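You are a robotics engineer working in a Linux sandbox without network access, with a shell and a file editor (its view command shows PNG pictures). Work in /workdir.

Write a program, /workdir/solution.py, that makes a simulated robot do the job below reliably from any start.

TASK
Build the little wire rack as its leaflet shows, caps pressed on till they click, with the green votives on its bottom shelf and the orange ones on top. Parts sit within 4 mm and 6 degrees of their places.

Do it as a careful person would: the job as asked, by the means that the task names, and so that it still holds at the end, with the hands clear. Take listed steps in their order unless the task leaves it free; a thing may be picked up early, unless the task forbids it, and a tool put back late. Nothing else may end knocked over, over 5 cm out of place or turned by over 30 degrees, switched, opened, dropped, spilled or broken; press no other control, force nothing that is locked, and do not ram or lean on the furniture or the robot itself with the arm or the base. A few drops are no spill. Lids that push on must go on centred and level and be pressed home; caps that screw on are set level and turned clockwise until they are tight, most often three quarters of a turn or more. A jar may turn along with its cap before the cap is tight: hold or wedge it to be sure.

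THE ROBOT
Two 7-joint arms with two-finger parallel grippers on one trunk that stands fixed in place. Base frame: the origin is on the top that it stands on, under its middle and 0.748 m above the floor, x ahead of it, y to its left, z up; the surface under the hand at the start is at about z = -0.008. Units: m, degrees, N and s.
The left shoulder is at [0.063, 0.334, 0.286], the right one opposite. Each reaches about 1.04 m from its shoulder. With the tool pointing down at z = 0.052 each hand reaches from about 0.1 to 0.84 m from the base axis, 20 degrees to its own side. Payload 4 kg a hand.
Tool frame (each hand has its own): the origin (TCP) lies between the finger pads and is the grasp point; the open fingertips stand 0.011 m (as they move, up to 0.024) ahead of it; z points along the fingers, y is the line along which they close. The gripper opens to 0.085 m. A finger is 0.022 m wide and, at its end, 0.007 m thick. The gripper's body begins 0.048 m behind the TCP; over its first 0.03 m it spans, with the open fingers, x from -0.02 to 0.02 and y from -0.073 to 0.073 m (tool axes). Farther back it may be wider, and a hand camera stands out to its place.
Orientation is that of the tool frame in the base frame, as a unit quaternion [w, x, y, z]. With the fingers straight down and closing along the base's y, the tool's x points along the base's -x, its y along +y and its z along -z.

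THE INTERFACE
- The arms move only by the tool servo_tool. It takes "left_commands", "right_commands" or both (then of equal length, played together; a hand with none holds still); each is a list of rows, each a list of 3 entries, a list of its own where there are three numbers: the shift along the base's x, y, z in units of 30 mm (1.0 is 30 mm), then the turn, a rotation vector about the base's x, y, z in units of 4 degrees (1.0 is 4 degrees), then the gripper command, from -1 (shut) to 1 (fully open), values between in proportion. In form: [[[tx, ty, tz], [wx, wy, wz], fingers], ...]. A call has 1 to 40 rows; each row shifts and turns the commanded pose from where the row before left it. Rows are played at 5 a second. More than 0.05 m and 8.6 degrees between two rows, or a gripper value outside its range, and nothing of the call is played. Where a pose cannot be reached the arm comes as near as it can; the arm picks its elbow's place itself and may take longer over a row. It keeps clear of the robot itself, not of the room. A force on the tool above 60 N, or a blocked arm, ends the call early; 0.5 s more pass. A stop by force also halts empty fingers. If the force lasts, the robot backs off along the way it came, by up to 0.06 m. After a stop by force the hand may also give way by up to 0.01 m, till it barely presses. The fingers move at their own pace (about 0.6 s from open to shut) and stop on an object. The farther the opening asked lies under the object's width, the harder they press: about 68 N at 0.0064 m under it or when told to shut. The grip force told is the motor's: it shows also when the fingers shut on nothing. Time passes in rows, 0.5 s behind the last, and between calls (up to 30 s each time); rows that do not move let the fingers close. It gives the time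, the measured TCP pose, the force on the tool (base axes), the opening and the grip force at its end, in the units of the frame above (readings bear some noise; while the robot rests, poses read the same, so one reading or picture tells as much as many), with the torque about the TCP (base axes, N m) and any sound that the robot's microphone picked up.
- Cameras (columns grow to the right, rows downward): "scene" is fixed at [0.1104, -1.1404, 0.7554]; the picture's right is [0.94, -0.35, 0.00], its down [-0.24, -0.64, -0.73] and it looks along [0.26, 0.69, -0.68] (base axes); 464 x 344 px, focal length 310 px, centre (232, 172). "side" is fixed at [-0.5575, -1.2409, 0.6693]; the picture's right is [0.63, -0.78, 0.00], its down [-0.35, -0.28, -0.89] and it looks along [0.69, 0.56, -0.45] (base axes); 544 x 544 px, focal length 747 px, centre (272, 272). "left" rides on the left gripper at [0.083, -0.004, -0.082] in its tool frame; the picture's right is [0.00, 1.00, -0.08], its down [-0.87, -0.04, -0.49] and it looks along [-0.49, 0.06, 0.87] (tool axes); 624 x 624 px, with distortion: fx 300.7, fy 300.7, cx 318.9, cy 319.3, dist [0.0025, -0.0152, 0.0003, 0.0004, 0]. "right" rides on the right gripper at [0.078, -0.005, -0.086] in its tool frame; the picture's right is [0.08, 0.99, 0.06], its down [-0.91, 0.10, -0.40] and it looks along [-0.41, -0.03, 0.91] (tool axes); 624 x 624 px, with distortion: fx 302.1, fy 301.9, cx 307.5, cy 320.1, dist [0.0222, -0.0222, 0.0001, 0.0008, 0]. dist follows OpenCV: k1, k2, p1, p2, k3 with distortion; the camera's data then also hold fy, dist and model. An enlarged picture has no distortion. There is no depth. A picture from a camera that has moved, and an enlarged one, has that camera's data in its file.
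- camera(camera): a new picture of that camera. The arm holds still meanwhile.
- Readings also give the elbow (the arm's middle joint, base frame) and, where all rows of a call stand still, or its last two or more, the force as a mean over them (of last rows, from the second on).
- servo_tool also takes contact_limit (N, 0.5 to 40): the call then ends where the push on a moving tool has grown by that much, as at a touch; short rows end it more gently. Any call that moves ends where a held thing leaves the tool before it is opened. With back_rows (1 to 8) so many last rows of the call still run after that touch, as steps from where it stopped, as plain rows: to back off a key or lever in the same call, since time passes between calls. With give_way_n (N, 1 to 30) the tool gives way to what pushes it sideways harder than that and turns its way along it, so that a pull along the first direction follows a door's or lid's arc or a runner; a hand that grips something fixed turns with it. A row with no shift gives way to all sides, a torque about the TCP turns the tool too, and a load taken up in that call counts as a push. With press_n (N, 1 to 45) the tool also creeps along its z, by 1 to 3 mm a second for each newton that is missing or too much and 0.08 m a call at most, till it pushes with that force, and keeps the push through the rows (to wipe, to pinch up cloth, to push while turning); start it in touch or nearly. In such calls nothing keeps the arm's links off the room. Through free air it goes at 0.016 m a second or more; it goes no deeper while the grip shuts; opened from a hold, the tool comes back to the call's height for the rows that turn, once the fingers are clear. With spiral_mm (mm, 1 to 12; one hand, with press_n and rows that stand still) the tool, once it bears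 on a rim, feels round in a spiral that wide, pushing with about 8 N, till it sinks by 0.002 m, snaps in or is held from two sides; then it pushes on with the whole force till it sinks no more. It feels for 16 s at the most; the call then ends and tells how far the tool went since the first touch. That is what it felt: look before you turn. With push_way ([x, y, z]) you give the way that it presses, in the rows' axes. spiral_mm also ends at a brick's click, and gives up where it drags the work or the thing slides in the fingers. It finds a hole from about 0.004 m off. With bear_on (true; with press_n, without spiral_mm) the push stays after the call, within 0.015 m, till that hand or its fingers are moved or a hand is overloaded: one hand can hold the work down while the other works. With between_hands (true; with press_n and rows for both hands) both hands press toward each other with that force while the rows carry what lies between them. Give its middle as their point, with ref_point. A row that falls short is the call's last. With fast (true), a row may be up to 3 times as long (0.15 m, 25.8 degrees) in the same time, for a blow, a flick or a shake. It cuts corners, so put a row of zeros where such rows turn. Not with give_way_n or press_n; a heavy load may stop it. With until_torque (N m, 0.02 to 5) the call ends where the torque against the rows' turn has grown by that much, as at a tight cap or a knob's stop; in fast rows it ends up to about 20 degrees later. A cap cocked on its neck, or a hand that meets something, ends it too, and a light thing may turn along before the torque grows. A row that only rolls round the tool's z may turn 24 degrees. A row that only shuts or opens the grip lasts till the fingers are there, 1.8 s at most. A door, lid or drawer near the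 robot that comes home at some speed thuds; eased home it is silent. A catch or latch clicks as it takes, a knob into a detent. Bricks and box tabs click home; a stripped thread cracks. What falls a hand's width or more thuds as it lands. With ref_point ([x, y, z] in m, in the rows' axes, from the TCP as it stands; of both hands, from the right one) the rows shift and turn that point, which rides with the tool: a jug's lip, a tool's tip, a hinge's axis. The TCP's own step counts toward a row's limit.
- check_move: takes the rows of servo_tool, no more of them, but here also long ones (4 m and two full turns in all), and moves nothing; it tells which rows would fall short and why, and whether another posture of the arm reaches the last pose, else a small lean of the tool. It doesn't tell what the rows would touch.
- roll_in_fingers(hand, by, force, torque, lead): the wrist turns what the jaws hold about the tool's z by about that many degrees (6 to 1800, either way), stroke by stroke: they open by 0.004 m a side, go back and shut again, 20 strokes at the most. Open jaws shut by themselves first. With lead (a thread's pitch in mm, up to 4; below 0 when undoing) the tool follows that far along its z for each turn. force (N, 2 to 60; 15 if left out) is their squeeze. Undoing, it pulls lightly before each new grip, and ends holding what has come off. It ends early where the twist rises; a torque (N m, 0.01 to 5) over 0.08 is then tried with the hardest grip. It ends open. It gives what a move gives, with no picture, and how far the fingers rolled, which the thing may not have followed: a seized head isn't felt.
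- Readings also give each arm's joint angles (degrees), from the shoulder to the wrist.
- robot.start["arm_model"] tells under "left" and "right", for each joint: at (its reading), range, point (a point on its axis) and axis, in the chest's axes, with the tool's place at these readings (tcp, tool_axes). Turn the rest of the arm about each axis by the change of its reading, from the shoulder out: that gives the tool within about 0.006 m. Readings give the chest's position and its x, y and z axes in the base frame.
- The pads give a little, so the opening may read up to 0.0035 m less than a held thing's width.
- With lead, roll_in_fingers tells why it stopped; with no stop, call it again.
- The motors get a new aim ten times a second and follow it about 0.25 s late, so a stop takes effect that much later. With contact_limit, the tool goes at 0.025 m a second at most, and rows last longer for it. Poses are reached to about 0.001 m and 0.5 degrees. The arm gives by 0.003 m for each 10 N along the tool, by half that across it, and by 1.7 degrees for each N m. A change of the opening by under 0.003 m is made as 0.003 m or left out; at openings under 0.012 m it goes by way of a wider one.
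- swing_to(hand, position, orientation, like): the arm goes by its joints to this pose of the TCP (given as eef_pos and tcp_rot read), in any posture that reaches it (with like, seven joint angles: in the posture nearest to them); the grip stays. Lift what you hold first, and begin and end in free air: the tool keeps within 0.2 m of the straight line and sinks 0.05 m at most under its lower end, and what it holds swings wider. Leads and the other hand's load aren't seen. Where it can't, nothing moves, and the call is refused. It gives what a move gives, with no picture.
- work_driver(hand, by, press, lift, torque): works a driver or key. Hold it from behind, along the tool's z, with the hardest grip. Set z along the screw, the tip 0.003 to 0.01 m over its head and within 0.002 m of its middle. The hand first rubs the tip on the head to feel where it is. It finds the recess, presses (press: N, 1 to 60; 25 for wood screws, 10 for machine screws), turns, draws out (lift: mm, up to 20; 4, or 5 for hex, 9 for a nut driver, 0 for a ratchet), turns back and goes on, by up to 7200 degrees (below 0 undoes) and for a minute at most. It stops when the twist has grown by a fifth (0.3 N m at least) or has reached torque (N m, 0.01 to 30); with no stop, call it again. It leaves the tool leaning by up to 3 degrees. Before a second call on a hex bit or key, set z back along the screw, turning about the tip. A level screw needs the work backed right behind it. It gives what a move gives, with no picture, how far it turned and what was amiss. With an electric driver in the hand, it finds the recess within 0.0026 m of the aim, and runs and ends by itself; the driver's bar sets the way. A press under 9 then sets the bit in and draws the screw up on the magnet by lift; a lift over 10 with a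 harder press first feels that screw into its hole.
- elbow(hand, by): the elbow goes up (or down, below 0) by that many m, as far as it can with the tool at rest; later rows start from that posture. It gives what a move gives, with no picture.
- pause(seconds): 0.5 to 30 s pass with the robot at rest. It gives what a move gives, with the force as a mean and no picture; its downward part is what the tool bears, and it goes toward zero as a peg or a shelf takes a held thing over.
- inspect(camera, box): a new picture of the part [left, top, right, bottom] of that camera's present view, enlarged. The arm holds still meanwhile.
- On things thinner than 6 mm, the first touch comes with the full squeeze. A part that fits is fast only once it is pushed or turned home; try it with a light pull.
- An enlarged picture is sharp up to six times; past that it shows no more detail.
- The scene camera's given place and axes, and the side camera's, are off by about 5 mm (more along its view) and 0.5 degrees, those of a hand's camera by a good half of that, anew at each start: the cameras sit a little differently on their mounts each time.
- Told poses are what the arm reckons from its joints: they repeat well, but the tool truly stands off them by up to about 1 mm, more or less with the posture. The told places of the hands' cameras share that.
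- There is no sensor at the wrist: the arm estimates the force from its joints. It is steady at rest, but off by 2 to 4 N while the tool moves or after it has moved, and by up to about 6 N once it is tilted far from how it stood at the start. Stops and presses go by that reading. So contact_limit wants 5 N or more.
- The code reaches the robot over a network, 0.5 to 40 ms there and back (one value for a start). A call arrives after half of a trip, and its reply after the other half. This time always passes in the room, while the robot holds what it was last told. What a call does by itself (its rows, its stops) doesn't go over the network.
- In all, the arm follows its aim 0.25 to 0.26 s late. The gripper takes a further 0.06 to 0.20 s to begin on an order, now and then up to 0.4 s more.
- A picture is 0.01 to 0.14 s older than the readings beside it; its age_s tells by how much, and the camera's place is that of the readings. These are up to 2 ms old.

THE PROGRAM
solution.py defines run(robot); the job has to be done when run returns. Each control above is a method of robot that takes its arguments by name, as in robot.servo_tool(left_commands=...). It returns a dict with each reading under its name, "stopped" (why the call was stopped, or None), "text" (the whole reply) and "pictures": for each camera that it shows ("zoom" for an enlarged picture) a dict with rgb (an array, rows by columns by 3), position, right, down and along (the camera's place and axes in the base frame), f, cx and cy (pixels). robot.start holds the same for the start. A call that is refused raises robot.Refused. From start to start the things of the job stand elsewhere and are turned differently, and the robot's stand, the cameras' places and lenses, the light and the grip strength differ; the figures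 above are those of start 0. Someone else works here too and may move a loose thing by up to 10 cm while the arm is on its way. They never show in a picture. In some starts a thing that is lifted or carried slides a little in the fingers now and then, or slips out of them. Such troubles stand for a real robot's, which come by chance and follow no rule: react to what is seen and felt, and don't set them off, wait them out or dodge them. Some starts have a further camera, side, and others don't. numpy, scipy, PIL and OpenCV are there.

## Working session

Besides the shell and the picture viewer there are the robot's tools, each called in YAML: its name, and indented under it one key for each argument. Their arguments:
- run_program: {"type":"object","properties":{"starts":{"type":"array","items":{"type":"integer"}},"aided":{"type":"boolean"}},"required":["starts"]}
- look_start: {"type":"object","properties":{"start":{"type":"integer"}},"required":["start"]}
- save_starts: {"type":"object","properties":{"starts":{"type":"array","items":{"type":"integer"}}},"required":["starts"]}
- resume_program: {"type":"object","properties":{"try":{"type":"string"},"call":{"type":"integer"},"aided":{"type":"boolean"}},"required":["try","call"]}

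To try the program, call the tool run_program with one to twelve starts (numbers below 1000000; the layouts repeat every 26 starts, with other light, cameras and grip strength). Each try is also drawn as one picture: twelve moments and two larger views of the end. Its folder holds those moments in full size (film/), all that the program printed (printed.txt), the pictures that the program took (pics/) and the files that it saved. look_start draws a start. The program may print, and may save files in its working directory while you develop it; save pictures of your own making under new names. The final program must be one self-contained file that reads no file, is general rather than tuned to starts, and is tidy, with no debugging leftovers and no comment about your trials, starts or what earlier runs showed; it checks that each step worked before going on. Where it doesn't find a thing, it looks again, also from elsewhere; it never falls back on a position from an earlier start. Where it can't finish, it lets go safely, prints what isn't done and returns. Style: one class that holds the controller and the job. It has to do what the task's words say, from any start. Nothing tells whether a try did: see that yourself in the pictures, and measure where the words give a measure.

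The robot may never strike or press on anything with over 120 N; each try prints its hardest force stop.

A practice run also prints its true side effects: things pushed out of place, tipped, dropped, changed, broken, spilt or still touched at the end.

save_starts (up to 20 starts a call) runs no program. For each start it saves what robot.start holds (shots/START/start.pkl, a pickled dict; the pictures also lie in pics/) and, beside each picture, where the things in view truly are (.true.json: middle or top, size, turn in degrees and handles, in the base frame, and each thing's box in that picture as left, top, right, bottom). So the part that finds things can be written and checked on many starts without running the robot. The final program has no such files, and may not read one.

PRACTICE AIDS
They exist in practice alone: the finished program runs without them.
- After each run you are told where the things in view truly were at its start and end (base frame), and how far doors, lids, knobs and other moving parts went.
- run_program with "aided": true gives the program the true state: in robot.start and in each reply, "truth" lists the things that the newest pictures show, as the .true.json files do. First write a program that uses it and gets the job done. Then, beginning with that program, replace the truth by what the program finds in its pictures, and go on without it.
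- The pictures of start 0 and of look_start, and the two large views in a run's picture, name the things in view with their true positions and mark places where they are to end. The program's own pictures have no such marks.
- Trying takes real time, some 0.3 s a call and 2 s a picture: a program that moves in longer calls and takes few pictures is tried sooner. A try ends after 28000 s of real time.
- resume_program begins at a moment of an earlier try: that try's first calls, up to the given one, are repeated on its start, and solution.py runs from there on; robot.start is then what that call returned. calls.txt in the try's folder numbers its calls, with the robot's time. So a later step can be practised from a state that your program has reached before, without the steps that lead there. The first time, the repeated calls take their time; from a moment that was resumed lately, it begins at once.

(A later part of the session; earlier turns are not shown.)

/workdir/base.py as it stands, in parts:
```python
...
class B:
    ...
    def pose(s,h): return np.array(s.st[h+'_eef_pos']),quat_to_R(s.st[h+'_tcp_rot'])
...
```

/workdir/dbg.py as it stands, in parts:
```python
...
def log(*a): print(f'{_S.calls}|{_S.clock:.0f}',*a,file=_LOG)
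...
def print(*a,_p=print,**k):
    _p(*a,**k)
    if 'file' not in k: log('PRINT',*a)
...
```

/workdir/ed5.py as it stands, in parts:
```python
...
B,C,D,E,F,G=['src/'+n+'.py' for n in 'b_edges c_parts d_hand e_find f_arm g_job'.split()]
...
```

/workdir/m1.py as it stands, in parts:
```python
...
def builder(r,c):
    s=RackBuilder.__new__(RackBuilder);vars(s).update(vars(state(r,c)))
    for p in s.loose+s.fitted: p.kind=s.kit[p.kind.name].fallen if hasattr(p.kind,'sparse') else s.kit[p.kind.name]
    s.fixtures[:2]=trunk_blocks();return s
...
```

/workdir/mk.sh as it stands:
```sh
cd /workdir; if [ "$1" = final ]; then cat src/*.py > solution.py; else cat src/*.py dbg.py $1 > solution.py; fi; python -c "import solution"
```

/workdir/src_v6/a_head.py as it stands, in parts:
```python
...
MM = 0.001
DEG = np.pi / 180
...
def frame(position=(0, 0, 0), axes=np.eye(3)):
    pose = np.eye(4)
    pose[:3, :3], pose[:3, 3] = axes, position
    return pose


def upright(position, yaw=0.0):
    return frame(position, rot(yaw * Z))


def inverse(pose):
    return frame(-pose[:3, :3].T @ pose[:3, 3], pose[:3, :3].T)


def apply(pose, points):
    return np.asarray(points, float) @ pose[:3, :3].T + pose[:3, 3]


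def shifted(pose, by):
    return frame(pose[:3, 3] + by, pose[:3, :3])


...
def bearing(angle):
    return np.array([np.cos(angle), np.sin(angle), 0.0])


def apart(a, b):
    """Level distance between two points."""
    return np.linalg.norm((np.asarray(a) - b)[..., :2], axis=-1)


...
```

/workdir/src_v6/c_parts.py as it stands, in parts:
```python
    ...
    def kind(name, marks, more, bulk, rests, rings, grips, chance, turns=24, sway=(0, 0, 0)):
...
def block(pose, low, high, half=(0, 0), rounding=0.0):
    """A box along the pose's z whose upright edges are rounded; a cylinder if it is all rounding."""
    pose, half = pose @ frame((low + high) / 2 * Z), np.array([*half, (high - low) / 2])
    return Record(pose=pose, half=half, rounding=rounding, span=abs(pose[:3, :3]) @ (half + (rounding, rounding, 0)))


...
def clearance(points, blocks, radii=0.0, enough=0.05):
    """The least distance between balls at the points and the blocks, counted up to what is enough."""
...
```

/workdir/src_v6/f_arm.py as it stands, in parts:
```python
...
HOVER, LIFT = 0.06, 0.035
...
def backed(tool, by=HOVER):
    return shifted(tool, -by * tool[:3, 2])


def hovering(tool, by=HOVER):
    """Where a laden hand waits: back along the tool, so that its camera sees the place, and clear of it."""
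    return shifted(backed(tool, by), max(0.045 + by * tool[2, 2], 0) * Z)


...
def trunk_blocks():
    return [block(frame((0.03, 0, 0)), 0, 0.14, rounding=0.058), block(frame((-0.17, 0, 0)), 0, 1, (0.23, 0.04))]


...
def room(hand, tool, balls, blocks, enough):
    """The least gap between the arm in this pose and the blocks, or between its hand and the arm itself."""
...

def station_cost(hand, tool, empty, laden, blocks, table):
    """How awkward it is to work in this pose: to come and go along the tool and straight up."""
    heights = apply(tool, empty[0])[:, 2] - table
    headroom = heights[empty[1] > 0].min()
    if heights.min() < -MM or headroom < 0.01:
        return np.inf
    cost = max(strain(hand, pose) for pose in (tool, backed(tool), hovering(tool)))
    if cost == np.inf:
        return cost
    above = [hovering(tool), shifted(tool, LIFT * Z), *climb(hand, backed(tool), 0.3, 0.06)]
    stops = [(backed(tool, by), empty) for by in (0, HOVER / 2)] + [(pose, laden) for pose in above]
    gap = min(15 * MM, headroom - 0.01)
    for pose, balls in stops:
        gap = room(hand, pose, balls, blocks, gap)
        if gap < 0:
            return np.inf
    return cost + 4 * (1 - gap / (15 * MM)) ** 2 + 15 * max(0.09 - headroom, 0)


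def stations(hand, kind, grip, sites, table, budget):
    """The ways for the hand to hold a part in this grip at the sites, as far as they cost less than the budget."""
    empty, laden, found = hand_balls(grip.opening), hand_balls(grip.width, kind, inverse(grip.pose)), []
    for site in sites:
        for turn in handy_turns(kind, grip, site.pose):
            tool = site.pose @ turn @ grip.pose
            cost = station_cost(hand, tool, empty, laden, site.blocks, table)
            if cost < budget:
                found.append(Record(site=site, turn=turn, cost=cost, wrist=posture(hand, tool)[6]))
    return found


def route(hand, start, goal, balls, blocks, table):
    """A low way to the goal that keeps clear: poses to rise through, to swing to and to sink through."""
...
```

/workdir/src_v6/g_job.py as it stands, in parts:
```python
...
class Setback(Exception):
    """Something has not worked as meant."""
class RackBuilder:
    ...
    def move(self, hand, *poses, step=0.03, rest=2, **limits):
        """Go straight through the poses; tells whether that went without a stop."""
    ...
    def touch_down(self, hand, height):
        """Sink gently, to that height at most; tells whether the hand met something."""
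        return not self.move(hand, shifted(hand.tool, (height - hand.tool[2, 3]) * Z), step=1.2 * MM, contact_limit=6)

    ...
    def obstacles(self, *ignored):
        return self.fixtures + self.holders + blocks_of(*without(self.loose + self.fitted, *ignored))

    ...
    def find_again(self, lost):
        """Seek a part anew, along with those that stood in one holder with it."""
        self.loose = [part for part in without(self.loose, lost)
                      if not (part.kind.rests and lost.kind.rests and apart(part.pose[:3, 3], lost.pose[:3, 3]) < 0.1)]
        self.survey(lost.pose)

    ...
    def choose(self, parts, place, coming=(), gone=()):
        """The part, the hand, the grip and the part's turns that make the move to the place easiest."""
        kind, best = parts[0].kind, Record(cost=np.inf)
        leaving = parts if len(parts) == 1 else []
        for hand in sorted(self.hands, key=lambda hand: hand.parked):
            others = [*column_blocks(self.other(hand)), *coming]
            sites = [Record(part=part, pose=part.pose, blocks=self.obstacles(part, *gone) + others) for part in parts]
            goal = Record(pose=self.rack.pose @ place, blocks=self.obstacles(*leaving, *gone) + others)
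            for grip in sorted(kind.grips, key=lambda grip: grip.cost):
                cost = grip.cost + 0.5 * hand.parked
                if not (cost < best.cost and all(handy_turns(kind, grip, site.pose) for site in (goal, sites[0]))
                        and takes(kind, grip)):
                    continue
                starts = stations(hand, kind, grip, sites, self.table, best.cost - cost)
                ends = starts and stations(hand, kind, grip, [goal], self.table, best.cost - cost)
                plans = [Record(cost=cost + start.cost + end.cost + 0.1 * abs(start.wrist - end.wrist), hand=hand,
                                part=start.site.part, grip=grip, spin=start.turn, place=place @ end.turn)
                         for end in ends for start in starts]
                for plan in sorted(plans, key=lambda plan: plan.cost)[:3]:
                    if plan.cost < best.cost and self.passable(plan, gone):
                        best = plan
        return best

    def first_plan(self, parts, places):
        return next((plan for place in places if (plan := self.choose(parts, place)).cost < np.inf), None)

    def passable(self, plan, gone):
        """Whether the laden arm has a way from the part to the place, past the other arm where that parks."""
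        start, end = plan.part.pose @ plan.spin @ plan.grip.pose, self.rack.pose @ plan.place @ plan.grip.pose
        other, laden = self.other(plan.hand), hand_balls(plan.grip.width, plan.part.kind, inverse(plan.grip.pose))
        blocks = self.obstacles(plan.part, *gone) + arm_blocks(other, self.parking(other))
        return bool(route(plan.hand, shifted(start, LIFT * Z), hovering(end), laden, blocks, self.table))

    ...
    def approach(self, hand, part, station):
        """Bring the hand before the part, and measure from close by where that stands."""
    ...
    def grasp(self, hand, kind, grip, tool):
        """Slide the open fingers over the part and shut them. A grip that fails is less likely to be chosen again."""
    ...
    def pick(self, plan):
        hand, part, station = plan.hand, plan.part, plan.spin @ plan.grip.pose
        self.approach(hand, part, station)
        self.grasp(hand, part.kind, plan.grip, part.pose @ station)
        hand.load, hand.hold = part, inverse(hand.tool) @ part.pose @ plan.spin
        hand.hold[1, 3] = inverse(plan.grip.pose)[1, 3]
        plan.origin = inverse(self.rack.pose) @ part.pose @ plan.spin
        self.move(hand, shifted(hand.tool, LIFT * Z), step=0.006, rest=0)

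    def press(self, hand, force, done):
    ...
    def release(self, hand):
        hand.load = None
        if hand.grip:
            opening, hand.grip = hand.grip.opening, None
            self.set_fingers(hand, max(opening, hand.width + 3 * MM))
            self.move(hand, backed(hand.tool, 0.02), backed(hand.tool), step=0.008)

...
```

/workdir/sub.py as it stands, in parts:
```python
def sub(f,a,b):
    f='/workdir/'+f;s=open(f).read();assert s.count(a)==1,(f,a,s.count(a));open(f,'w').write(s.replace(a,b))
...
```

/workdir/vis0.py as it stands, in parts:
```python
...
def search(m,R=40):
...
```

```bash
cd /workdir && python - <<'E'
from sub import *
sub('src/f_arm.py','''    return [block(frame((0.03, 0, 0)), 0, 0.14, rounding=0.058), block(frame((-0.17, 0, 0)), 0, 1, (0.23, 0.04))]
''','''    return [block(frame(), 0, 0.07, rounding=0.058), block(frame(0.03 * X), 0.07, 0.14, rounding=0.058),
            block(frame(-0.17 * X), 0, 1, (0.23, 0.04))]
''')
sub('src/f_arm.py','''def station_cost(hand, tool, empty, laden, blocks, table):
    """How awkward it is to work in this pose: to come and go along the tool and straight up."""
''','''def way_out(part, blocks):
    """The level shift that takes a part away from what it lies against, so that it can go straight up."""
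    column = np.vstack([apply(part.pose, part.kind.whole.at[::4]) + up * Z for up in np.arange(LIFT, 0.3, 0.03)])
    shifts = [far * bearing(turn * DEG) for far in (0.025, 0.05) for turn in range(0, 360, 45)]
    return max([np.zeros(3), *shifts], key=lambda shift: clearance(column + shift, blocks, enough=3 * MM))


def station_cost(hand, tool, empty, laden, site, table):
    """How awkward it is to work at the site in this pose: to come and go along the tool and straight up."""
''')
sub('src/f_arm.py','''    stops = [(backed(tool, by), empty) for by in (0, HOVER / 2)] + [(pose, laden) for pose in above]
''','''    stops = [(backed(tool, by), empty) for by in (0, HOVER / 2)] + [(shifted(pose, site.out), laden) for pose in above]
    stops += [(pose, empty) for pose in above if site.out.any()]
''')
sub('src/f_arm.py','gap = room(hand, pose, balls, blocks, gap)\n        if gap < 0','gap = room(hand, pose, balls, site.blocks, gap)\n        if gap < 0')
sub('src/f_arm.py','station_cost(hand, tool, empty, laden, site.blocks, table)','station_cost(hand, tool, empty, laden, site, table)')
sub('src/g_job.py','''        leaving = parts if len(parts) == 1 else []
''','''        leaving = parts if len(parts) == 1 else []
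        outs = [way_out(part, self.obstacles(part, *gone) + list(coming)) for part in parts]
''')
sub('src/g_job.py','''            sites = [Record(part=part, pose=part.pose, blocks=self.obstacles(part, *gone) + others) for part in parts]
            goal = Record(pose=self.rack.pose @ place, blocks=self.obstacles(*leaving, *gone) + others)
''','''            sites = [Record(part=part, pose=part.pose, out=out, blocks=self.obstacles(part, *gone) + others)
                     for part, out in zip(parts, outs)]
            goal = Record(pose=self.rack.pose @ place, out=np.zeros(3), blocks=self.obstacles(*leaving, *gone) + others)
''')
sub('src/g_job.py','''                                part=start.site.part, grip=grip, spin=start.turn, place=place @ end.turn)
                         for end in ends for start in starts]
''','''                                part=start.site.part, out=start.site.out, grip=grip, spin=start.turn,
                                place=place @ end.turn) for end in ends for start in starts]
''')
sub('src/g_job.py','route(plan.hand, shifted(start, LIFT * Z), hovering(end), laden, blocks, self.table))','route(plan.hand, shifted(start, LIFT * Z + plan.out), hovering(end), laden, blocks, self.table))')
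sub('src/g_job.py','''        self.move(hand, shifted(hand.tool, LIFT * Z), step=0.006, rest=0)
''','''        self.move(hand, shifted(hand.tool, LIFT * Z), shifted(hand.tool, LIFT * Z + plan.out), step=0.006, rest=0)
''')
E
cat > z10.py <<'E'
from m1 import *
s=builder('033_start100',523);part=[p for p in s.loose if p.kind.name=='shelf'][0];part.pose=upright((.164,-.022,s.table),172*DEG)
t=time.time();p=s.first_plan([part],s.steps[4].places);print(p and (p.cost,p.hand.name,p.out,p.grip.point),time.time()-t)
N=Counter()
for f in sorted(glob.glob('runs/03[23]*/st/*.pkl'))[::3]:
    s=builder(f.split('/')[1],int(f.split('/')[3][:-4]))
    for q in s.loose:
        o=way_out(q,s.obstacles(q));N[bool(o.any())]+=1
        if o.any(): print(f,q.kind.name,bool(q.kind.waiting),o)
print(N)
E
python z10.py; cat s6.py | head -30; cat r3.py | head -30
```

```text
(np.float64(2.3848797376854507), 'right', array([0.05, 0.  , 0.  ]), (np.float64(102.53505141700423), np.float64(54.15733371608406), 7)) 0.145782470703125
runs/033_start101/st/772.pkl shelf True [0.   0.03 0.  ]
runs/033_start106/st/500.pkl long post False [-0.02  0.02  0.  ]
runs/033_start108/st/133.pkl shelf True [0.03 0.   0.  ]
runs/033_start108/st/193.pkl shelf True [0.03 0.   0.  ]
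runs/033_start108/st/269.pkl shelf True [0.03 0.   0.  ]
runs/033_start108/st/347.pkl shelf True [0.03 0.   0.  ]
runs/033_start108/st/452.pkl shelf True [0.03 0.   0.  ]
runs/033_start108/st/542.pkl shelf True [0.03 0.   0.  ]
Counter({False: 2024, True: 8})
# first-survey regression + dry run of the planner
from sv import *
import p1
cv2.setNumThreads(1)
class D(p1.Dry):
    def __init__(s,n):
        st=pickle.load(open(f'shots/{n}/start.pkl','rb'));RackBuilder.__init__(s,Record(start=st,Refused=KeyboardInterrupt));s.V=survey(n)[0];s.out=[];s.rounds=0
        for h in s.hands: h.tool=s.lookout(h,PARKED[h.name],.34,.42);h.parked=h.side<0
    def scan(s,around=None): s.rounds+=1;return s.V
for n in map(int,sys.argv[1:]):
    d=D(n);t=time.time();T=truth(n)
    d.survey();d.survey=lambda:0;t1=time.time()
    out=f'{n} r{d.rounds} s{d.scale:.3f} '
    for (name,c),key in zip(COUNTS.items(),['small','footed','long','short','votive','cap','rail']):
        key={'footed shelf':'footed','shelf':'small'}.get(name,key)
        P=[p for p in d.loose if p.kind.name==name]
        e=[min([apart(p.pose[:3,3],np.array(t_['centre'])) for p in P]+[1])/MM for t_ in T if key in t_['name']]
        out+=f'{name[:2]}{len(P)} {100*min([margin(p) for p in P]+[1]):.0f} e{max(e+[0]):.0f}|'
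    out+=' H'+''.join('S' if b.half[0]>.03 and b.half[0]==b.half[1] else 'o' if b.rounding>.01 else '' for b in d.holders)
    try: d.prepare();d.assemble()
    except Setback as e: d.out.append(f'**{e}**')
    print(out,'%.0f+%.0fs'%(t1-t,time.time()-t1),*[o for o in d.out if 'she' in o or '*' in o or '>' in o],flush=True)
# plan rescues from cand/N.pkl
from dd import *
import p1
cv2.setNumThreads(1)
class D(p1.Dry):
    def __init__(s,n):
        vars(s).update(vars(state(f'019_start{n}')));s.phantoms=[];s.at_first=Record(middles=s.ground[:,0]);s.out=[];s.steps=make_steps(s.scale)
        for p in s.loose+s.fitted: p.kind=s.kit[p.kind.name]
        for h in s.hands: h.tool=s.lookout(h,PARKED[h.name],.34,.42);h.parked=h.side<0;h.load=None
        s.C=[Record(kind=s.kit[k] if up else s.kit[k].fallen,pose=P,match=m) for k,up,P,m,use in pickle.load(open(f'cand/{n}.pkl','rb')) if use]
    def find_again(s,p): s.out.append('NOPLAN')
    def carry(s,P,st=None):
        A=P.part.pose@P.spin@P.grip.pose;B=s.rack.pose@P.place@P.grip.pose
        s.out.append(f'{P.hand.name[0]} c{P.cost:.1f} g{P.grip.cost:.1f} h{P.grip.point[2]:.0f} t{180-tilt_of(A)/DEG:.0f}>{180-tilt_of(B)/DEG:.0f} to{tilt_of(P.place)/DEG:.0f}')
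        P.part.pose=s.rack.pose@P.place
if __name__=='__main__':
  for n in map(int,sys.argv[1:]):
    d=D(n);L=d.loose
    for p in d.C:
        if p.kind.waiting or margin(p)<0: continue
        d.loose=L+[p];d.out=[];t=time.time();c=apply(p.pose,p.kind.middle);t0=tilt_of(p.pose)
        for _ in range(3):
            P=d.righting(p);d.carry(P) if P else d.out.append('NOPLAN');d.out[-1]+=' LEAN'*(p.kind.lean>.3)
            if tilt_of(p.pose)<.1 or 'NOPLAN' in d.out: break
        print(n,p.kind.name,'z%.0f tilt%.0f'%((c[2]-d.table)/MM,t0/DEG),'P%d'%len(d.free_places()),' | '.join(d.out),'%.0fs'%(time.time()-t),flush=True)
```

```bash
cd /workdir; grep -n "PLAN shelf\|slipped" runs/033_start98/log.txt | grep -v PRINT | cut -c1-110; n=$(grep -n "shelf slipped" runs/033_start98/log.txt | head -1 | cut -d: -f1); sed -n "$((n-6)),${n}p" runs/033_start98/log.txt | sed 's/  */ /g;s/ q \[[^]]*\]//' | cut -c1-150;  n=$(grep -n "rail slipped" runs/033_start103/log.txt | head -1 | cut -d: -f1); sed -n "$((n-4)),${n}p" runs/033_start103/log.txt | sed 's/  */ /g;s/ q \[[^]]*\]//' | cut -c1-150
```

```text
250:327|387 PLAN shelf left [ 230.7 -367.2   -4.5] cost 3.4 tilt 0 0 part 0 0 
263:345|414 !! pick a shelf slipped out of the fingers
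298:400|463 PLAN shelf left [ 229.9 -367.5   -4.5] cost 3.4 tilt 0 0 part 0 0 
312:419|492 !! fly a shelf slipped out of the fingers
313:419|492 !! put a shelf slipped out of the fingers
344:470|534 PLAN shelf right [336.4 196.8  -4.4] cost 2.5 tilt 0 0 part 0 0 
358:491|559 !! fly a shelf slipped out of the fingers
359:491|559 !! put a shelf slipped out of the fingers
388:540|595 PLAN shelf left [ 244.2 -376.2   -4.6] cost 3.4 tilt 0 0 part 0 0 
521:672|783 PLAN shelf left [348.3 202.8  -4.4] cost 2.6 tilt 0 0 part 0 0 
337|406 servo l [ 278.1 -264.9 81.3] F [-0.9 -0.6 0.0] w 54.0 0.1 
341|406 M locate #44 [-0.3 -0.0 0.3 0.0 0.0 -0.0] 85/0.1/0 76/0.2/-1 75/0.2/1 73/0.1/0
342|408 servo l [ 277.1 -264.7 61.4] F [-2.2 -0.8 1.1] w 28.0 0.0 
343|411 servo l [ 276.9 -264.7 22.1] F [-1.3 -1.1 0.8] w 28.0 0.0 
344|412 servo l [ 276.7 -264.6 22.1] F [-0.8 0.6 1.7] w 22.0 29.9 
345|414 servo l [ 276.5 -264.4 56.4] F [-2.2 -0.1 -0.3] w 0.0 23.9 * {'stopped': 'the held thing left the tool; the comman'}
345|414 !! pick a shelf slipped out of the fingers
1151|1356 servo r [ 556.9 -659.0 77.8] F [-1.5 -2.5 0.6] w 16.0 0.0 
1152|1359 servo r [ 556.3 -658.5 36.9] F [-1.5 -0.5 0.3] w 16.0 0.1 
1153|1360 servo r [ 556.4 -658.6 37.0] F [-1.3 -0.2 0.6] w 3.5 33.0 
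1154|1362 servo r [ 556.7 -659.7 71.8] F [-0.5 -1.7 -1.7] w 0.0 15.9 
1154|1362 !! pick a rail slipped out of the fingers
```

```bash
cd /workdir && cat > z11.py <<'E'
import glob,re,numpy as np
def row(l):
    m=re.search(r'(servo|swing) \w \[(.*?)\] F \[(.*?)\] w (\S+) (\S+)',l)
    return m and (np.array(m[2].replace('-',' -').split(),float),float(m[4]),float(m[5]),m[1])
out=[]
for f in sorted(glob.glob('runs/0[23][0-9]*/log.txt')):
    L=open(f).read().split('\n');sc=re.search(r'SURVEY (\S+)','\n'.join(L));res=[];F=[]
    for i,l in enumerate(L):
        if 'PLAN shelf' in l:
            j=next((j for j in range(i+1,len(L)) if 'CARRY' in L[j] or '!!' in L[j]),len(L)-1);R=[r for x in L[i:j] if (r:=row(x))]
            k=next((k for k in range(1,len(R)) if R[k][2]>10 and 2<R[k][1]<R[k-1][1]),None)
            if k is None: continue
            fe=next((re.search(r'\[(.*?)\]',x) for x in L[i:j] if 'M feel' in x),None);fe=fe and np.array(fe[1].replace('-',' -').split(),float)
            F.append(R[k][2]);res.append('%.1f>%.1f'%(R[k][1],R[k+1][1])+(' SLIP@%d'%(len(R)-1-k) if 'slipped' in L[j] else ' inj' if 'inj' in L[j] else ' z%.0f t%.1f'%(fe[2],np.hypot(*fe[3:5])) if fe is not None else ' ?'))
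    if F: out.append((round(np.mean(F)),f.split('/')[1][9:],sc and sc[1][:4],' | '.join(res)))
for o in sorted(out):
    if o[0]<46 or 'SLIP' in o[3]: print(*o)
print(len(out))
E
python z11.py
```

```text
21 74 0.98 22.8>0.0 SLIP@1 | 22.8>22.8 z0 t0.6 | 22.8>22.8 z0 t0.1
22 79 1.00 23.2>23.2 z-0 t1.3 | 23.2>23.2 z-0 t1.1
24 114 1.02 23.3>23.3 z0 t0.1 | 23.3>23.3 z-0 t0.2
27 115 1.04 23.7>23.7 z-1 t0.1 | 23.7>23.7 z-0 t0.1
29 59 1.03 23.2>23.2 z-0 t0.2 | 23.2>23.2 z2 t1.5
29 64 0.97 22.7>22.7 z0 t0.2 | 22.7>22.7 z0 t0.1
30 98 0.93 22.0>0.0 SLIP@1 | 22.4>22.0 SLIP@2 | 22.4>22.0 SLIP@2 | 22.0>22.0 z-1 t0.4 | 22.4>22.4 z-1 t0.3
32 116 0.97 22.9>22.9 z0 t0.6 | 22.9>22.9 z-0 t1.1
33 101 0.99 23.2>23.2 inj | 22.7>22.7 z3 t1.3 | 3.5>3.5 z-0 t0.7
33 112 0.93 22.0>22.0 z0 t0.1 | 22.0>22.0 z0 t0.1
33 73 1.03 23.1>23.1 z3 t0.9 | 23.1>23.1 z4 t1.6
34 62 1.03 23.2>23.2 z-0 t0.5 | 23.2>23.2 z0 t0.4
36 66 1.03 23.6>23.6 z0 t0.5 | 23.6>23.6 z-0 t0.4
37 84 1.07 23.6>23.6 z1 t0.3 | 23.6>23.6 z1 t0.3
38 103 1.00 23.0>23.0 z0 t0.1 | 23.0>23.0 z0 t0.1
38 104 1.02 23.2>23.2 z0 t0.2 | 23.2>23.2 inj | 23.6>23.6 z0 t1.4
38 77 1.00 23.1>23.1 z0 t0.0 | 23.1>23.1 z0 t0.1
45 75 0.99 22.8>22.8 z-0 t0.4 | 22.8>22.8 z0 t0.5
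61
```

```bash
cd /workdir && python z4.py 033_start98 | cut -c1-600; cat > t7.py <<'E'


def _trial(s):
    def tr(tag):
        r=s.robot.camera(camera='scene')
        T=[t for t in r.get('truth',[]) if 'small wire' in t['name'] and apart(np.array(t['centre']),part.pose[:3,3])<.1]
        log('T',tag,[(t['centre'],t.get('tilt'),t['foot_top_z']) for t in T],'hand z %.1f'%(h.tool[2,3]/MM))
    for i in range(10):
        part=min((p for p in s.loose if p.kind.name=='shelf'),key=lambda p:p.pose[1,3])
        plan=s.first_plan([part],s.steps[2].places);h=plan.hand;st=plan.spin@plan.grip.pose;gentle=i%2
        try:
            s.approach(h,part,st);s.grasp(h,part.kind,plan.grip,part.pose@st);h.load,h.hold=part,inverse(h.tool)@part.pose;T0=h.tool
            log('T trial',i,'gentle',gentle,'w',h.width,'off',(inverse(part.pose@st)@h.tool)[:3,3]/MM)
            s.move(h,shifted(T0,.012*Z),step=.002 if gentle else .006,rest=0);tr('12')
            s.move(h,shifted(T0,.035*Z),step=.006,rest=0);tr('35')
            s.move(h,shifted(T0,.12*Z),step=.012 if gentle else .045,rest=0);tr('120')
            s.move(h,shifted(T0,.02*Z),step=.015);s.touch_down(h,T0[2,3]-.002);s.release(h)
        except Setback as e:
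            tr('lost '+str(e));s.release(h);s.find_again(part)
    raise Setback('done')
E
echo "{'state':('033_start98',327),'then':'_trial(s)'}" > cfg.txt; sh mk.sh t7.py
```

```text
033_start98 snaps 3 maxF 20  real 3414 cpu 713 MB 309 ['180: put injected', '345: pick a shelf slipped out of the fingers', '419: fly a shelf slipped out of the fingers', '419: put a shelf slipped out of the fingers', '491: fly a shelf slipped out of the fingers', '491: put a shelf slipped out of the fingers', '657:slid short post 15.1 -1.1', '733:slid cap -4.1 -0.0', '829: put injected']
```

resume_program:
  try: "033_start98"
  call: 327
  aided: true

```text
start 98: the program ran to its end; ended at 885 s after 428 calls; force stops 0; side effects: none; picture: runs/034_start98/film.png
truly, at the start (base frame, m): footed wire shelf middle [0.282, -0.087, 0.014], turned -92.0 degrees; long post middle [0.385, -0.247, 0.067], turned -154.0 degrees; long post middle [0.436, -0.031, 0.067], turned 151.0 degrees; long post middle [0.416, -0.012, 0.067], turned -178.0 degrees; long post middle [0.423, -0.276, 0.067], turned -54.0 degrees; small wire shelf middle [0.335, 0.198, 0.004], turned -126.0 degrees; short post middle [0.454, -0.052, 0.054], turned -56.0 degrees; short post middle [0.478, 0.007, 0.054], turned -94.0 degrees; short post middle [0.42, -0.22, 0.054], turned 17.0 degrees; short post middle [0.446, -0.255, 0.054], turned -52.0 degrees; small wire shelf middle [0.23, -0.365, 0.004], turned 93.0 degrees; guard rail middle [0.514, -0.381, 0.022], turned 105.0 degrees; guard rail middle [0.478, -0.39, 0.022], turned 105.0 degrees; green votive middle [0.56, 0.151, 0.021], turned -108.0 degrees; green votive middle [0.536, 0.243, 0.021], turned -124.0 degrees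; orange votive middle [0.469, 0.108, 0.021], turned -84.0 degrees
truly, at the end (base frame, m): footed wire shelf middle [0.282, -0.087, 0.014], turned -93.0 degrees; long post middle [0.329, -0.188, 0.073], turned -157.0 degrees; long post middle [0.234, 0.013, 0.073], turned 131.0 degrees; long post middle [0.339, 0.008, 0.073], turned 179.0 degrees; long post middle [0.225, -0.183, 0.073], turned -70.0 degrees; small wire shelf middle [0.335, 0.198, 0.004], turned -126.0 degrees; short post middle [0.454, -0.052, 0.054], turned -56.0 degrees; short post middle [0.478, 0.007, 0.054], turned -94.0 degrees; short post middle [0.42, -0.22, 0.054], turned 17.0 degrees; short post middle [0.446, -0.255, 0.054], turned -52.0 degrees; small wire shelf middle [0.238, -0.387, 0.004], turned 92.0 degrees; guard rail middle [0.514, -0.381, 0.022], turned 105.0 degrees; guard rail middle [0.478, -0.39, 0.022], turned 105.0 degrees; green votive middle [0.284, -0.056, 0.039], turned -125.0 degrees; green votive middle [0.281, -0.124, 0.039], turned -171.0 degrees; orange votive middle [0.469, 0.108, 0.021], turned -84.0 degrees
Stopped: done.
Not done: 1 x shelf not fitted, 4 x short post not fitted, 1 x shelf not fitted, 4 x cap not fitted, 2 x rail not fitted, 2 x orange votive not fitted.
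```

```bash
cd /workdir && grep " T " runs/034*/log.txt | sed 's/  */ /g;s/(\[[^]]*\], //' | cut -d' ' -f3- | cut -c1-90 | awk '/^trial/{printf "\n"} {printf "%s | ",$0}'; tail -3 runs/034*/log.txt | cut -c1-200
```

```text
trial 0 gentle 0 w 0.022 off [-0.2 -0.1 -0.3] | 12 [0, [0.009, 0.023])] hand z 34.0 | lost a shelf slipped out of the fingers [0, [-0.003, 0.01])] hand z 55.0 | 
trial 1 gentle 1 w 0.022 off [-0.2 -0.2 -0.1] | 12 [0, [0.008, 0.022])] hand z 33.6 | 35 [0, [0.033, 0.046])] hand z 57.2 | lost a shelf slipped out of the fingers [0, [-0.003, 0.01])] hand z 118.4 | 
trial 2 gentle 0 w 0.022 off [-0.5 0.2 -0.2] | 12 [0, [0.008, 0.022])] hand z 32.8 | 35 [0, [0.032, 0.045])] hand z 56.2 | lost a shelf slipped out of the fingers [0, [-0.003, 0.01])] hand z 141.1 | 
trial 3 gentle 1 w 0.022 off [-0.6 -1.1 -0.6] | 12 [0, [0.009, 0.023])] hand z 33.7 | 35 [0, [0.032, 0.046])] hand z 57.2 | lost a shelf slipped out of the fingers [0, [-0.003, 0.01])] hand z 96.9 | 
trial 4 gentle 0 w 0.022 off [-0.5 -0.7 -0.0] | 12 [0, [0.008, 0.022])] hand z 33.6 | 35 [0, [0.031, 0.045])] hand z 55.7 | 120 [0, [0.117, 0.13])] hand z 141.4 | 
trial 5 gentle 1 w 0.022 off [ 0.1 -0.0 -0.5] | 12 [0, [0.008, 0.022])] hand z 32.9 | 35 [0, [0.033, 0.046])] hand z 57.3 | 120 [0, [0.117, 0.131])] hand z 141.7 | 
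trial 6 gentle 0 w 0.022 off [ 0.4 -0.5 -1.0] | 12 [0, [0.008, 0.022])] hand z 32.9 | 35 [0, [0.031, 0.045])] hand z 55.6 | 120 [0, [0.118, 0.132])] hand z 142.7 | 
trial 7 gentle 1 w 0.022 off [-0.7 0.3 -0.9] | 12 [0, [0.008, 0.022])] hand z 33.0 | 35 [0, [0.032, 0.045])] hand z 56.5 | 120 [0, [0.116, 0.131])] hand z 141.1 | 
trial 8 gentle 0 w 0.022 off [ 0.5 -0.2 -1.3] | 12 [1, [0.0, 0.019])] hand z 32.7 | 35 [1, [0.025, 0.043])] hand z 56.5 | 120 [1, [0.11, 0.129])] hand z 142.2 | 
trial 9 gentle 1 w 0.0224 off [ 0.9 -0.6 -2.4] | 12 [0, [0.007, 0.02])] hand z 31.3 | 35 [1, [0.032, 0.047])] hand z 56.8 | 120 [0, [0.117, 0.131])] hand z 142.1 | 755|885     servo l [339.5 525.5 419.4] F [-1.4 -2.4  2.0] w 27.6 0.0 q [-32   4   4  82   0  94   1]  
755|885 PRINT Not done: 1 x shelf not fitted, 4 x short post not fitted, 1 x shelf not fitted, 4 x cap not fitted, 2 x rail not fitted, 2 x orange votive not fitted.
755|885 END real 651 cpu 13 MB 168
```

```bash
cd /workdir && echo '{}' > cfg.txt && cat mk.sh && sh mk.sh final && wc solution.py && awk 'length>120' solution.py | wc -l && diff final_v6.py solution.py; python -m pyflakes solution.py 2>&1 | head
```

```text
cd /workdir; if [ "$1" = final ]; then cat src/*.py > solution.py; else cat src/*.py dbg.py $1 > solution.py; fi; python -c "import solution"
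  1991  13480 104301 solution.py
0
1189c1189,1190
<     return [block(frame((0.03, 0, 0)), 0, 0.14, rounding=0.058), block(frame((-0.17, 0, 0)), 0, 1, (0.23, 0.04))]
---
>     return [block(frame(), 0, 0.07, rounding=0.058), block(frame(0.03 * X), 0.07, 0.14, rounding=0.058),
>             block(frame(-0.17 * X), 0, 1, (0.23, 0.04))]
1250,1251c1251,1259
< def station_cost(hand, tool, empty, laden, blocks, table):
<     """How awkward it is to work in this pose: to come and go along the tool and straight up."""
---
> def way_out(part, blocks):
>     """The level shift that takes a part away from what it lies against, so that it can go straight up."""
>     column = np.vstack([apply(part.pose, part.kind.whole.at[::4]) + up * Z for up in np.arange(LIFT, 0.3, 0.03)])
>     shifts = [far * bearing(turn * DEG) for far in (0.025, 0.05) for turn in range(0, 360, 45)]
>     return max([np.zeros(3), *shifts], key=lambda shift: clearance(column + shift, blocks, enough=3 * MM))
> 
> 
> def station_cost(hand, tool, empty, laden, site, table):
>     """How awkward it is to work at the site in this pose: to come and go along the tool and straight up."""
1260c1268,1269
<     stops = [(backed(tool, by), empty) for by in (0, HOVER / 2)] + [(pose, laden) for pose in above]
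---
>     stops = [(backed(tool, by), empty) for by in (0, HOVER / 2)] + [(shifted(pose, site.out), laden) for pose in above]
>     stops += [(pose, empty) for pose in above if site.out.any()]
1263c1272
<         gap = room(hand, pose, balls, blocks, gap)
---
>         gap = room(hand, pose, balls, site.blocks, gap)
1275c1284
<             cost = station_cost(hand, tool, empty, laden, site.blocks, table)
---
>             cost = station_cost(hand, tool, empty, laden, site, table)
1621a1631
>         outs = [way_out(part, self.obstacles(part, *gone) + list(coming)) for part in parts]
1624,1625c1634,1636
<             sites = [Record(part=part, pose=part.pose, blocks=self.obstacles(part, *gone) + others) for part in parts]
<             goal = Record(pose=self.rack.pose @ place, blocks=self.obstacles(*leaving, *gone) + others)
---
>             sites = [Record(part=part, pose=part.pose, out=out, blocks=self.obstacles(part, *gone) + others)
>                      for part, out in zip(parts, outs)]
>             goal = Record(pose=self.rack.pose @ place, out=np.zeros(3), blocks=self.obstacles(*leaving, *gone) + others)
1634,1635c1645,1646
<                                 part=start.site.part, grip=grip, spin=start.turn, place=place @ end.turn)
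<                          for end in ends for start in starts]
---
>                                 part=start.site.part, out=start.site.out, grip=grip, spin=start.turn,
>                                 place=place @ end.turn) for end in ends for start in starts]
1649c1660
<         return bool(route(plan.hand, shifted(start, LIFT * Z), hovering(end), laden, blocks, self.table))
---
>         return bool(route(plan.hand, shifted(start, LIFT * Z + plan.out), hovering(end), laden, blocks, self.table))
1715c1726
<         self.move(hand, shifted(hand.tool, LIFT * Z), step=0.006, rest=0)
---
>         self.move(hand, shifted(hand.tool, LIFT * Z), shifted(hand.tool, LIFT * Z + plan.out), step=0.006, rest=0)
python3.13: No module named pyflakes
```

run_program:
  starts: [123]

```text
start 123: the program ran to its end; ended at 1077 s after 756 calls; force stops 0; side effects: none; picture: runs/035_start123/film.png
truly, at the start (base frame, m): footed wire shelf middle [0.247, -0.223, 0.013], turned -106.0 degrees; long post middle [0.451, -0.142, 0.067], turned 150.0 degrees; long post middle [0.46, -0.185, 0.067], turned -45.0 degrees; long post middle [0.439, -0.335, 0.067], turned -109.0 degrees; long post middle [0.41, -0.147, 0.067], turned -108.0 degrees; small wire shelf middle [0.226, -0.011, 0.003], turned -160.0 degrees; short post middle [0.474, -0.335, 0.054], turned -172.0 degrees; short post middle [0.459, -0.368, 0.054], turned 84.0 degrees; short post middle [0.427, -0.372, 0.054], turned 142.0 degrees; short post middle [0.42, -0.183, 0.054], turned -116.0 degrees; small wire shelf middle [0.114, -0.509, 0.003], turned -165.0 degrees; guard rail middle [0.474, -0.478, 0.022], turned 87.0 degrees; guard rail middle [0.437, -0.476, 0.022],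 turned 87.0 degrees; green votive middle [0.454, -0.253, 0.02], turned 18.0 degrees; green votive middle [0.489, 0.13, 0.02], turned 173.0 degrees; orange votive middle [0.408, 0.086, 0.02], turned -11.0 degrees
truly, at the end (base frame, m): footed wire shelf middle [0.248, -0.223, 0.013], turned -106.0 degrees; long post middle [0.326, -0.144, 0.072], turned 134.0 degrees; long post middle [0.27, -0.333, 0.072], turned -72.0 degrees; long post middle [0.169, -0.303, 0.072], turned 174.0 degrees; long post middle [0.225, -0.114, 0.072], turned -124.0 degrees; small wire shelf middle [0.248, -0.223, 0.108], turned -106.0 degrees; short post middle [0.169, -0.304, 0.159], turned -154.0 degrees; short post middle [0.226, -0.114, 0.159], turned 144.0 degrees; short post middle [0.326, -0.144, 0.159], turned -177.0 degrees; short post middle [0.27, -0.332, 0.159], turned -132.0 degrees; small wire shelf middle [0.248, -0.224, 0.182], turned -106.0 degrees; guard rail middle [0.304, -0.24, 0.199], turned 74.0 degrees; guard rail middle [0.191, -0.208, 0.199], turned -107.0 degrees; green votive middle [0.258, -0.192, 0.039], turned -43.0 degrees; green votive middle [0.238, -0.258, 0.039], turned 126.0 degrees; orange votive middle [0.24, -0.256, 0.212], turned -42.0 degrees
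Setback: a long post slipped out of the fingers; looking again.
The rack is built and stocked.
```

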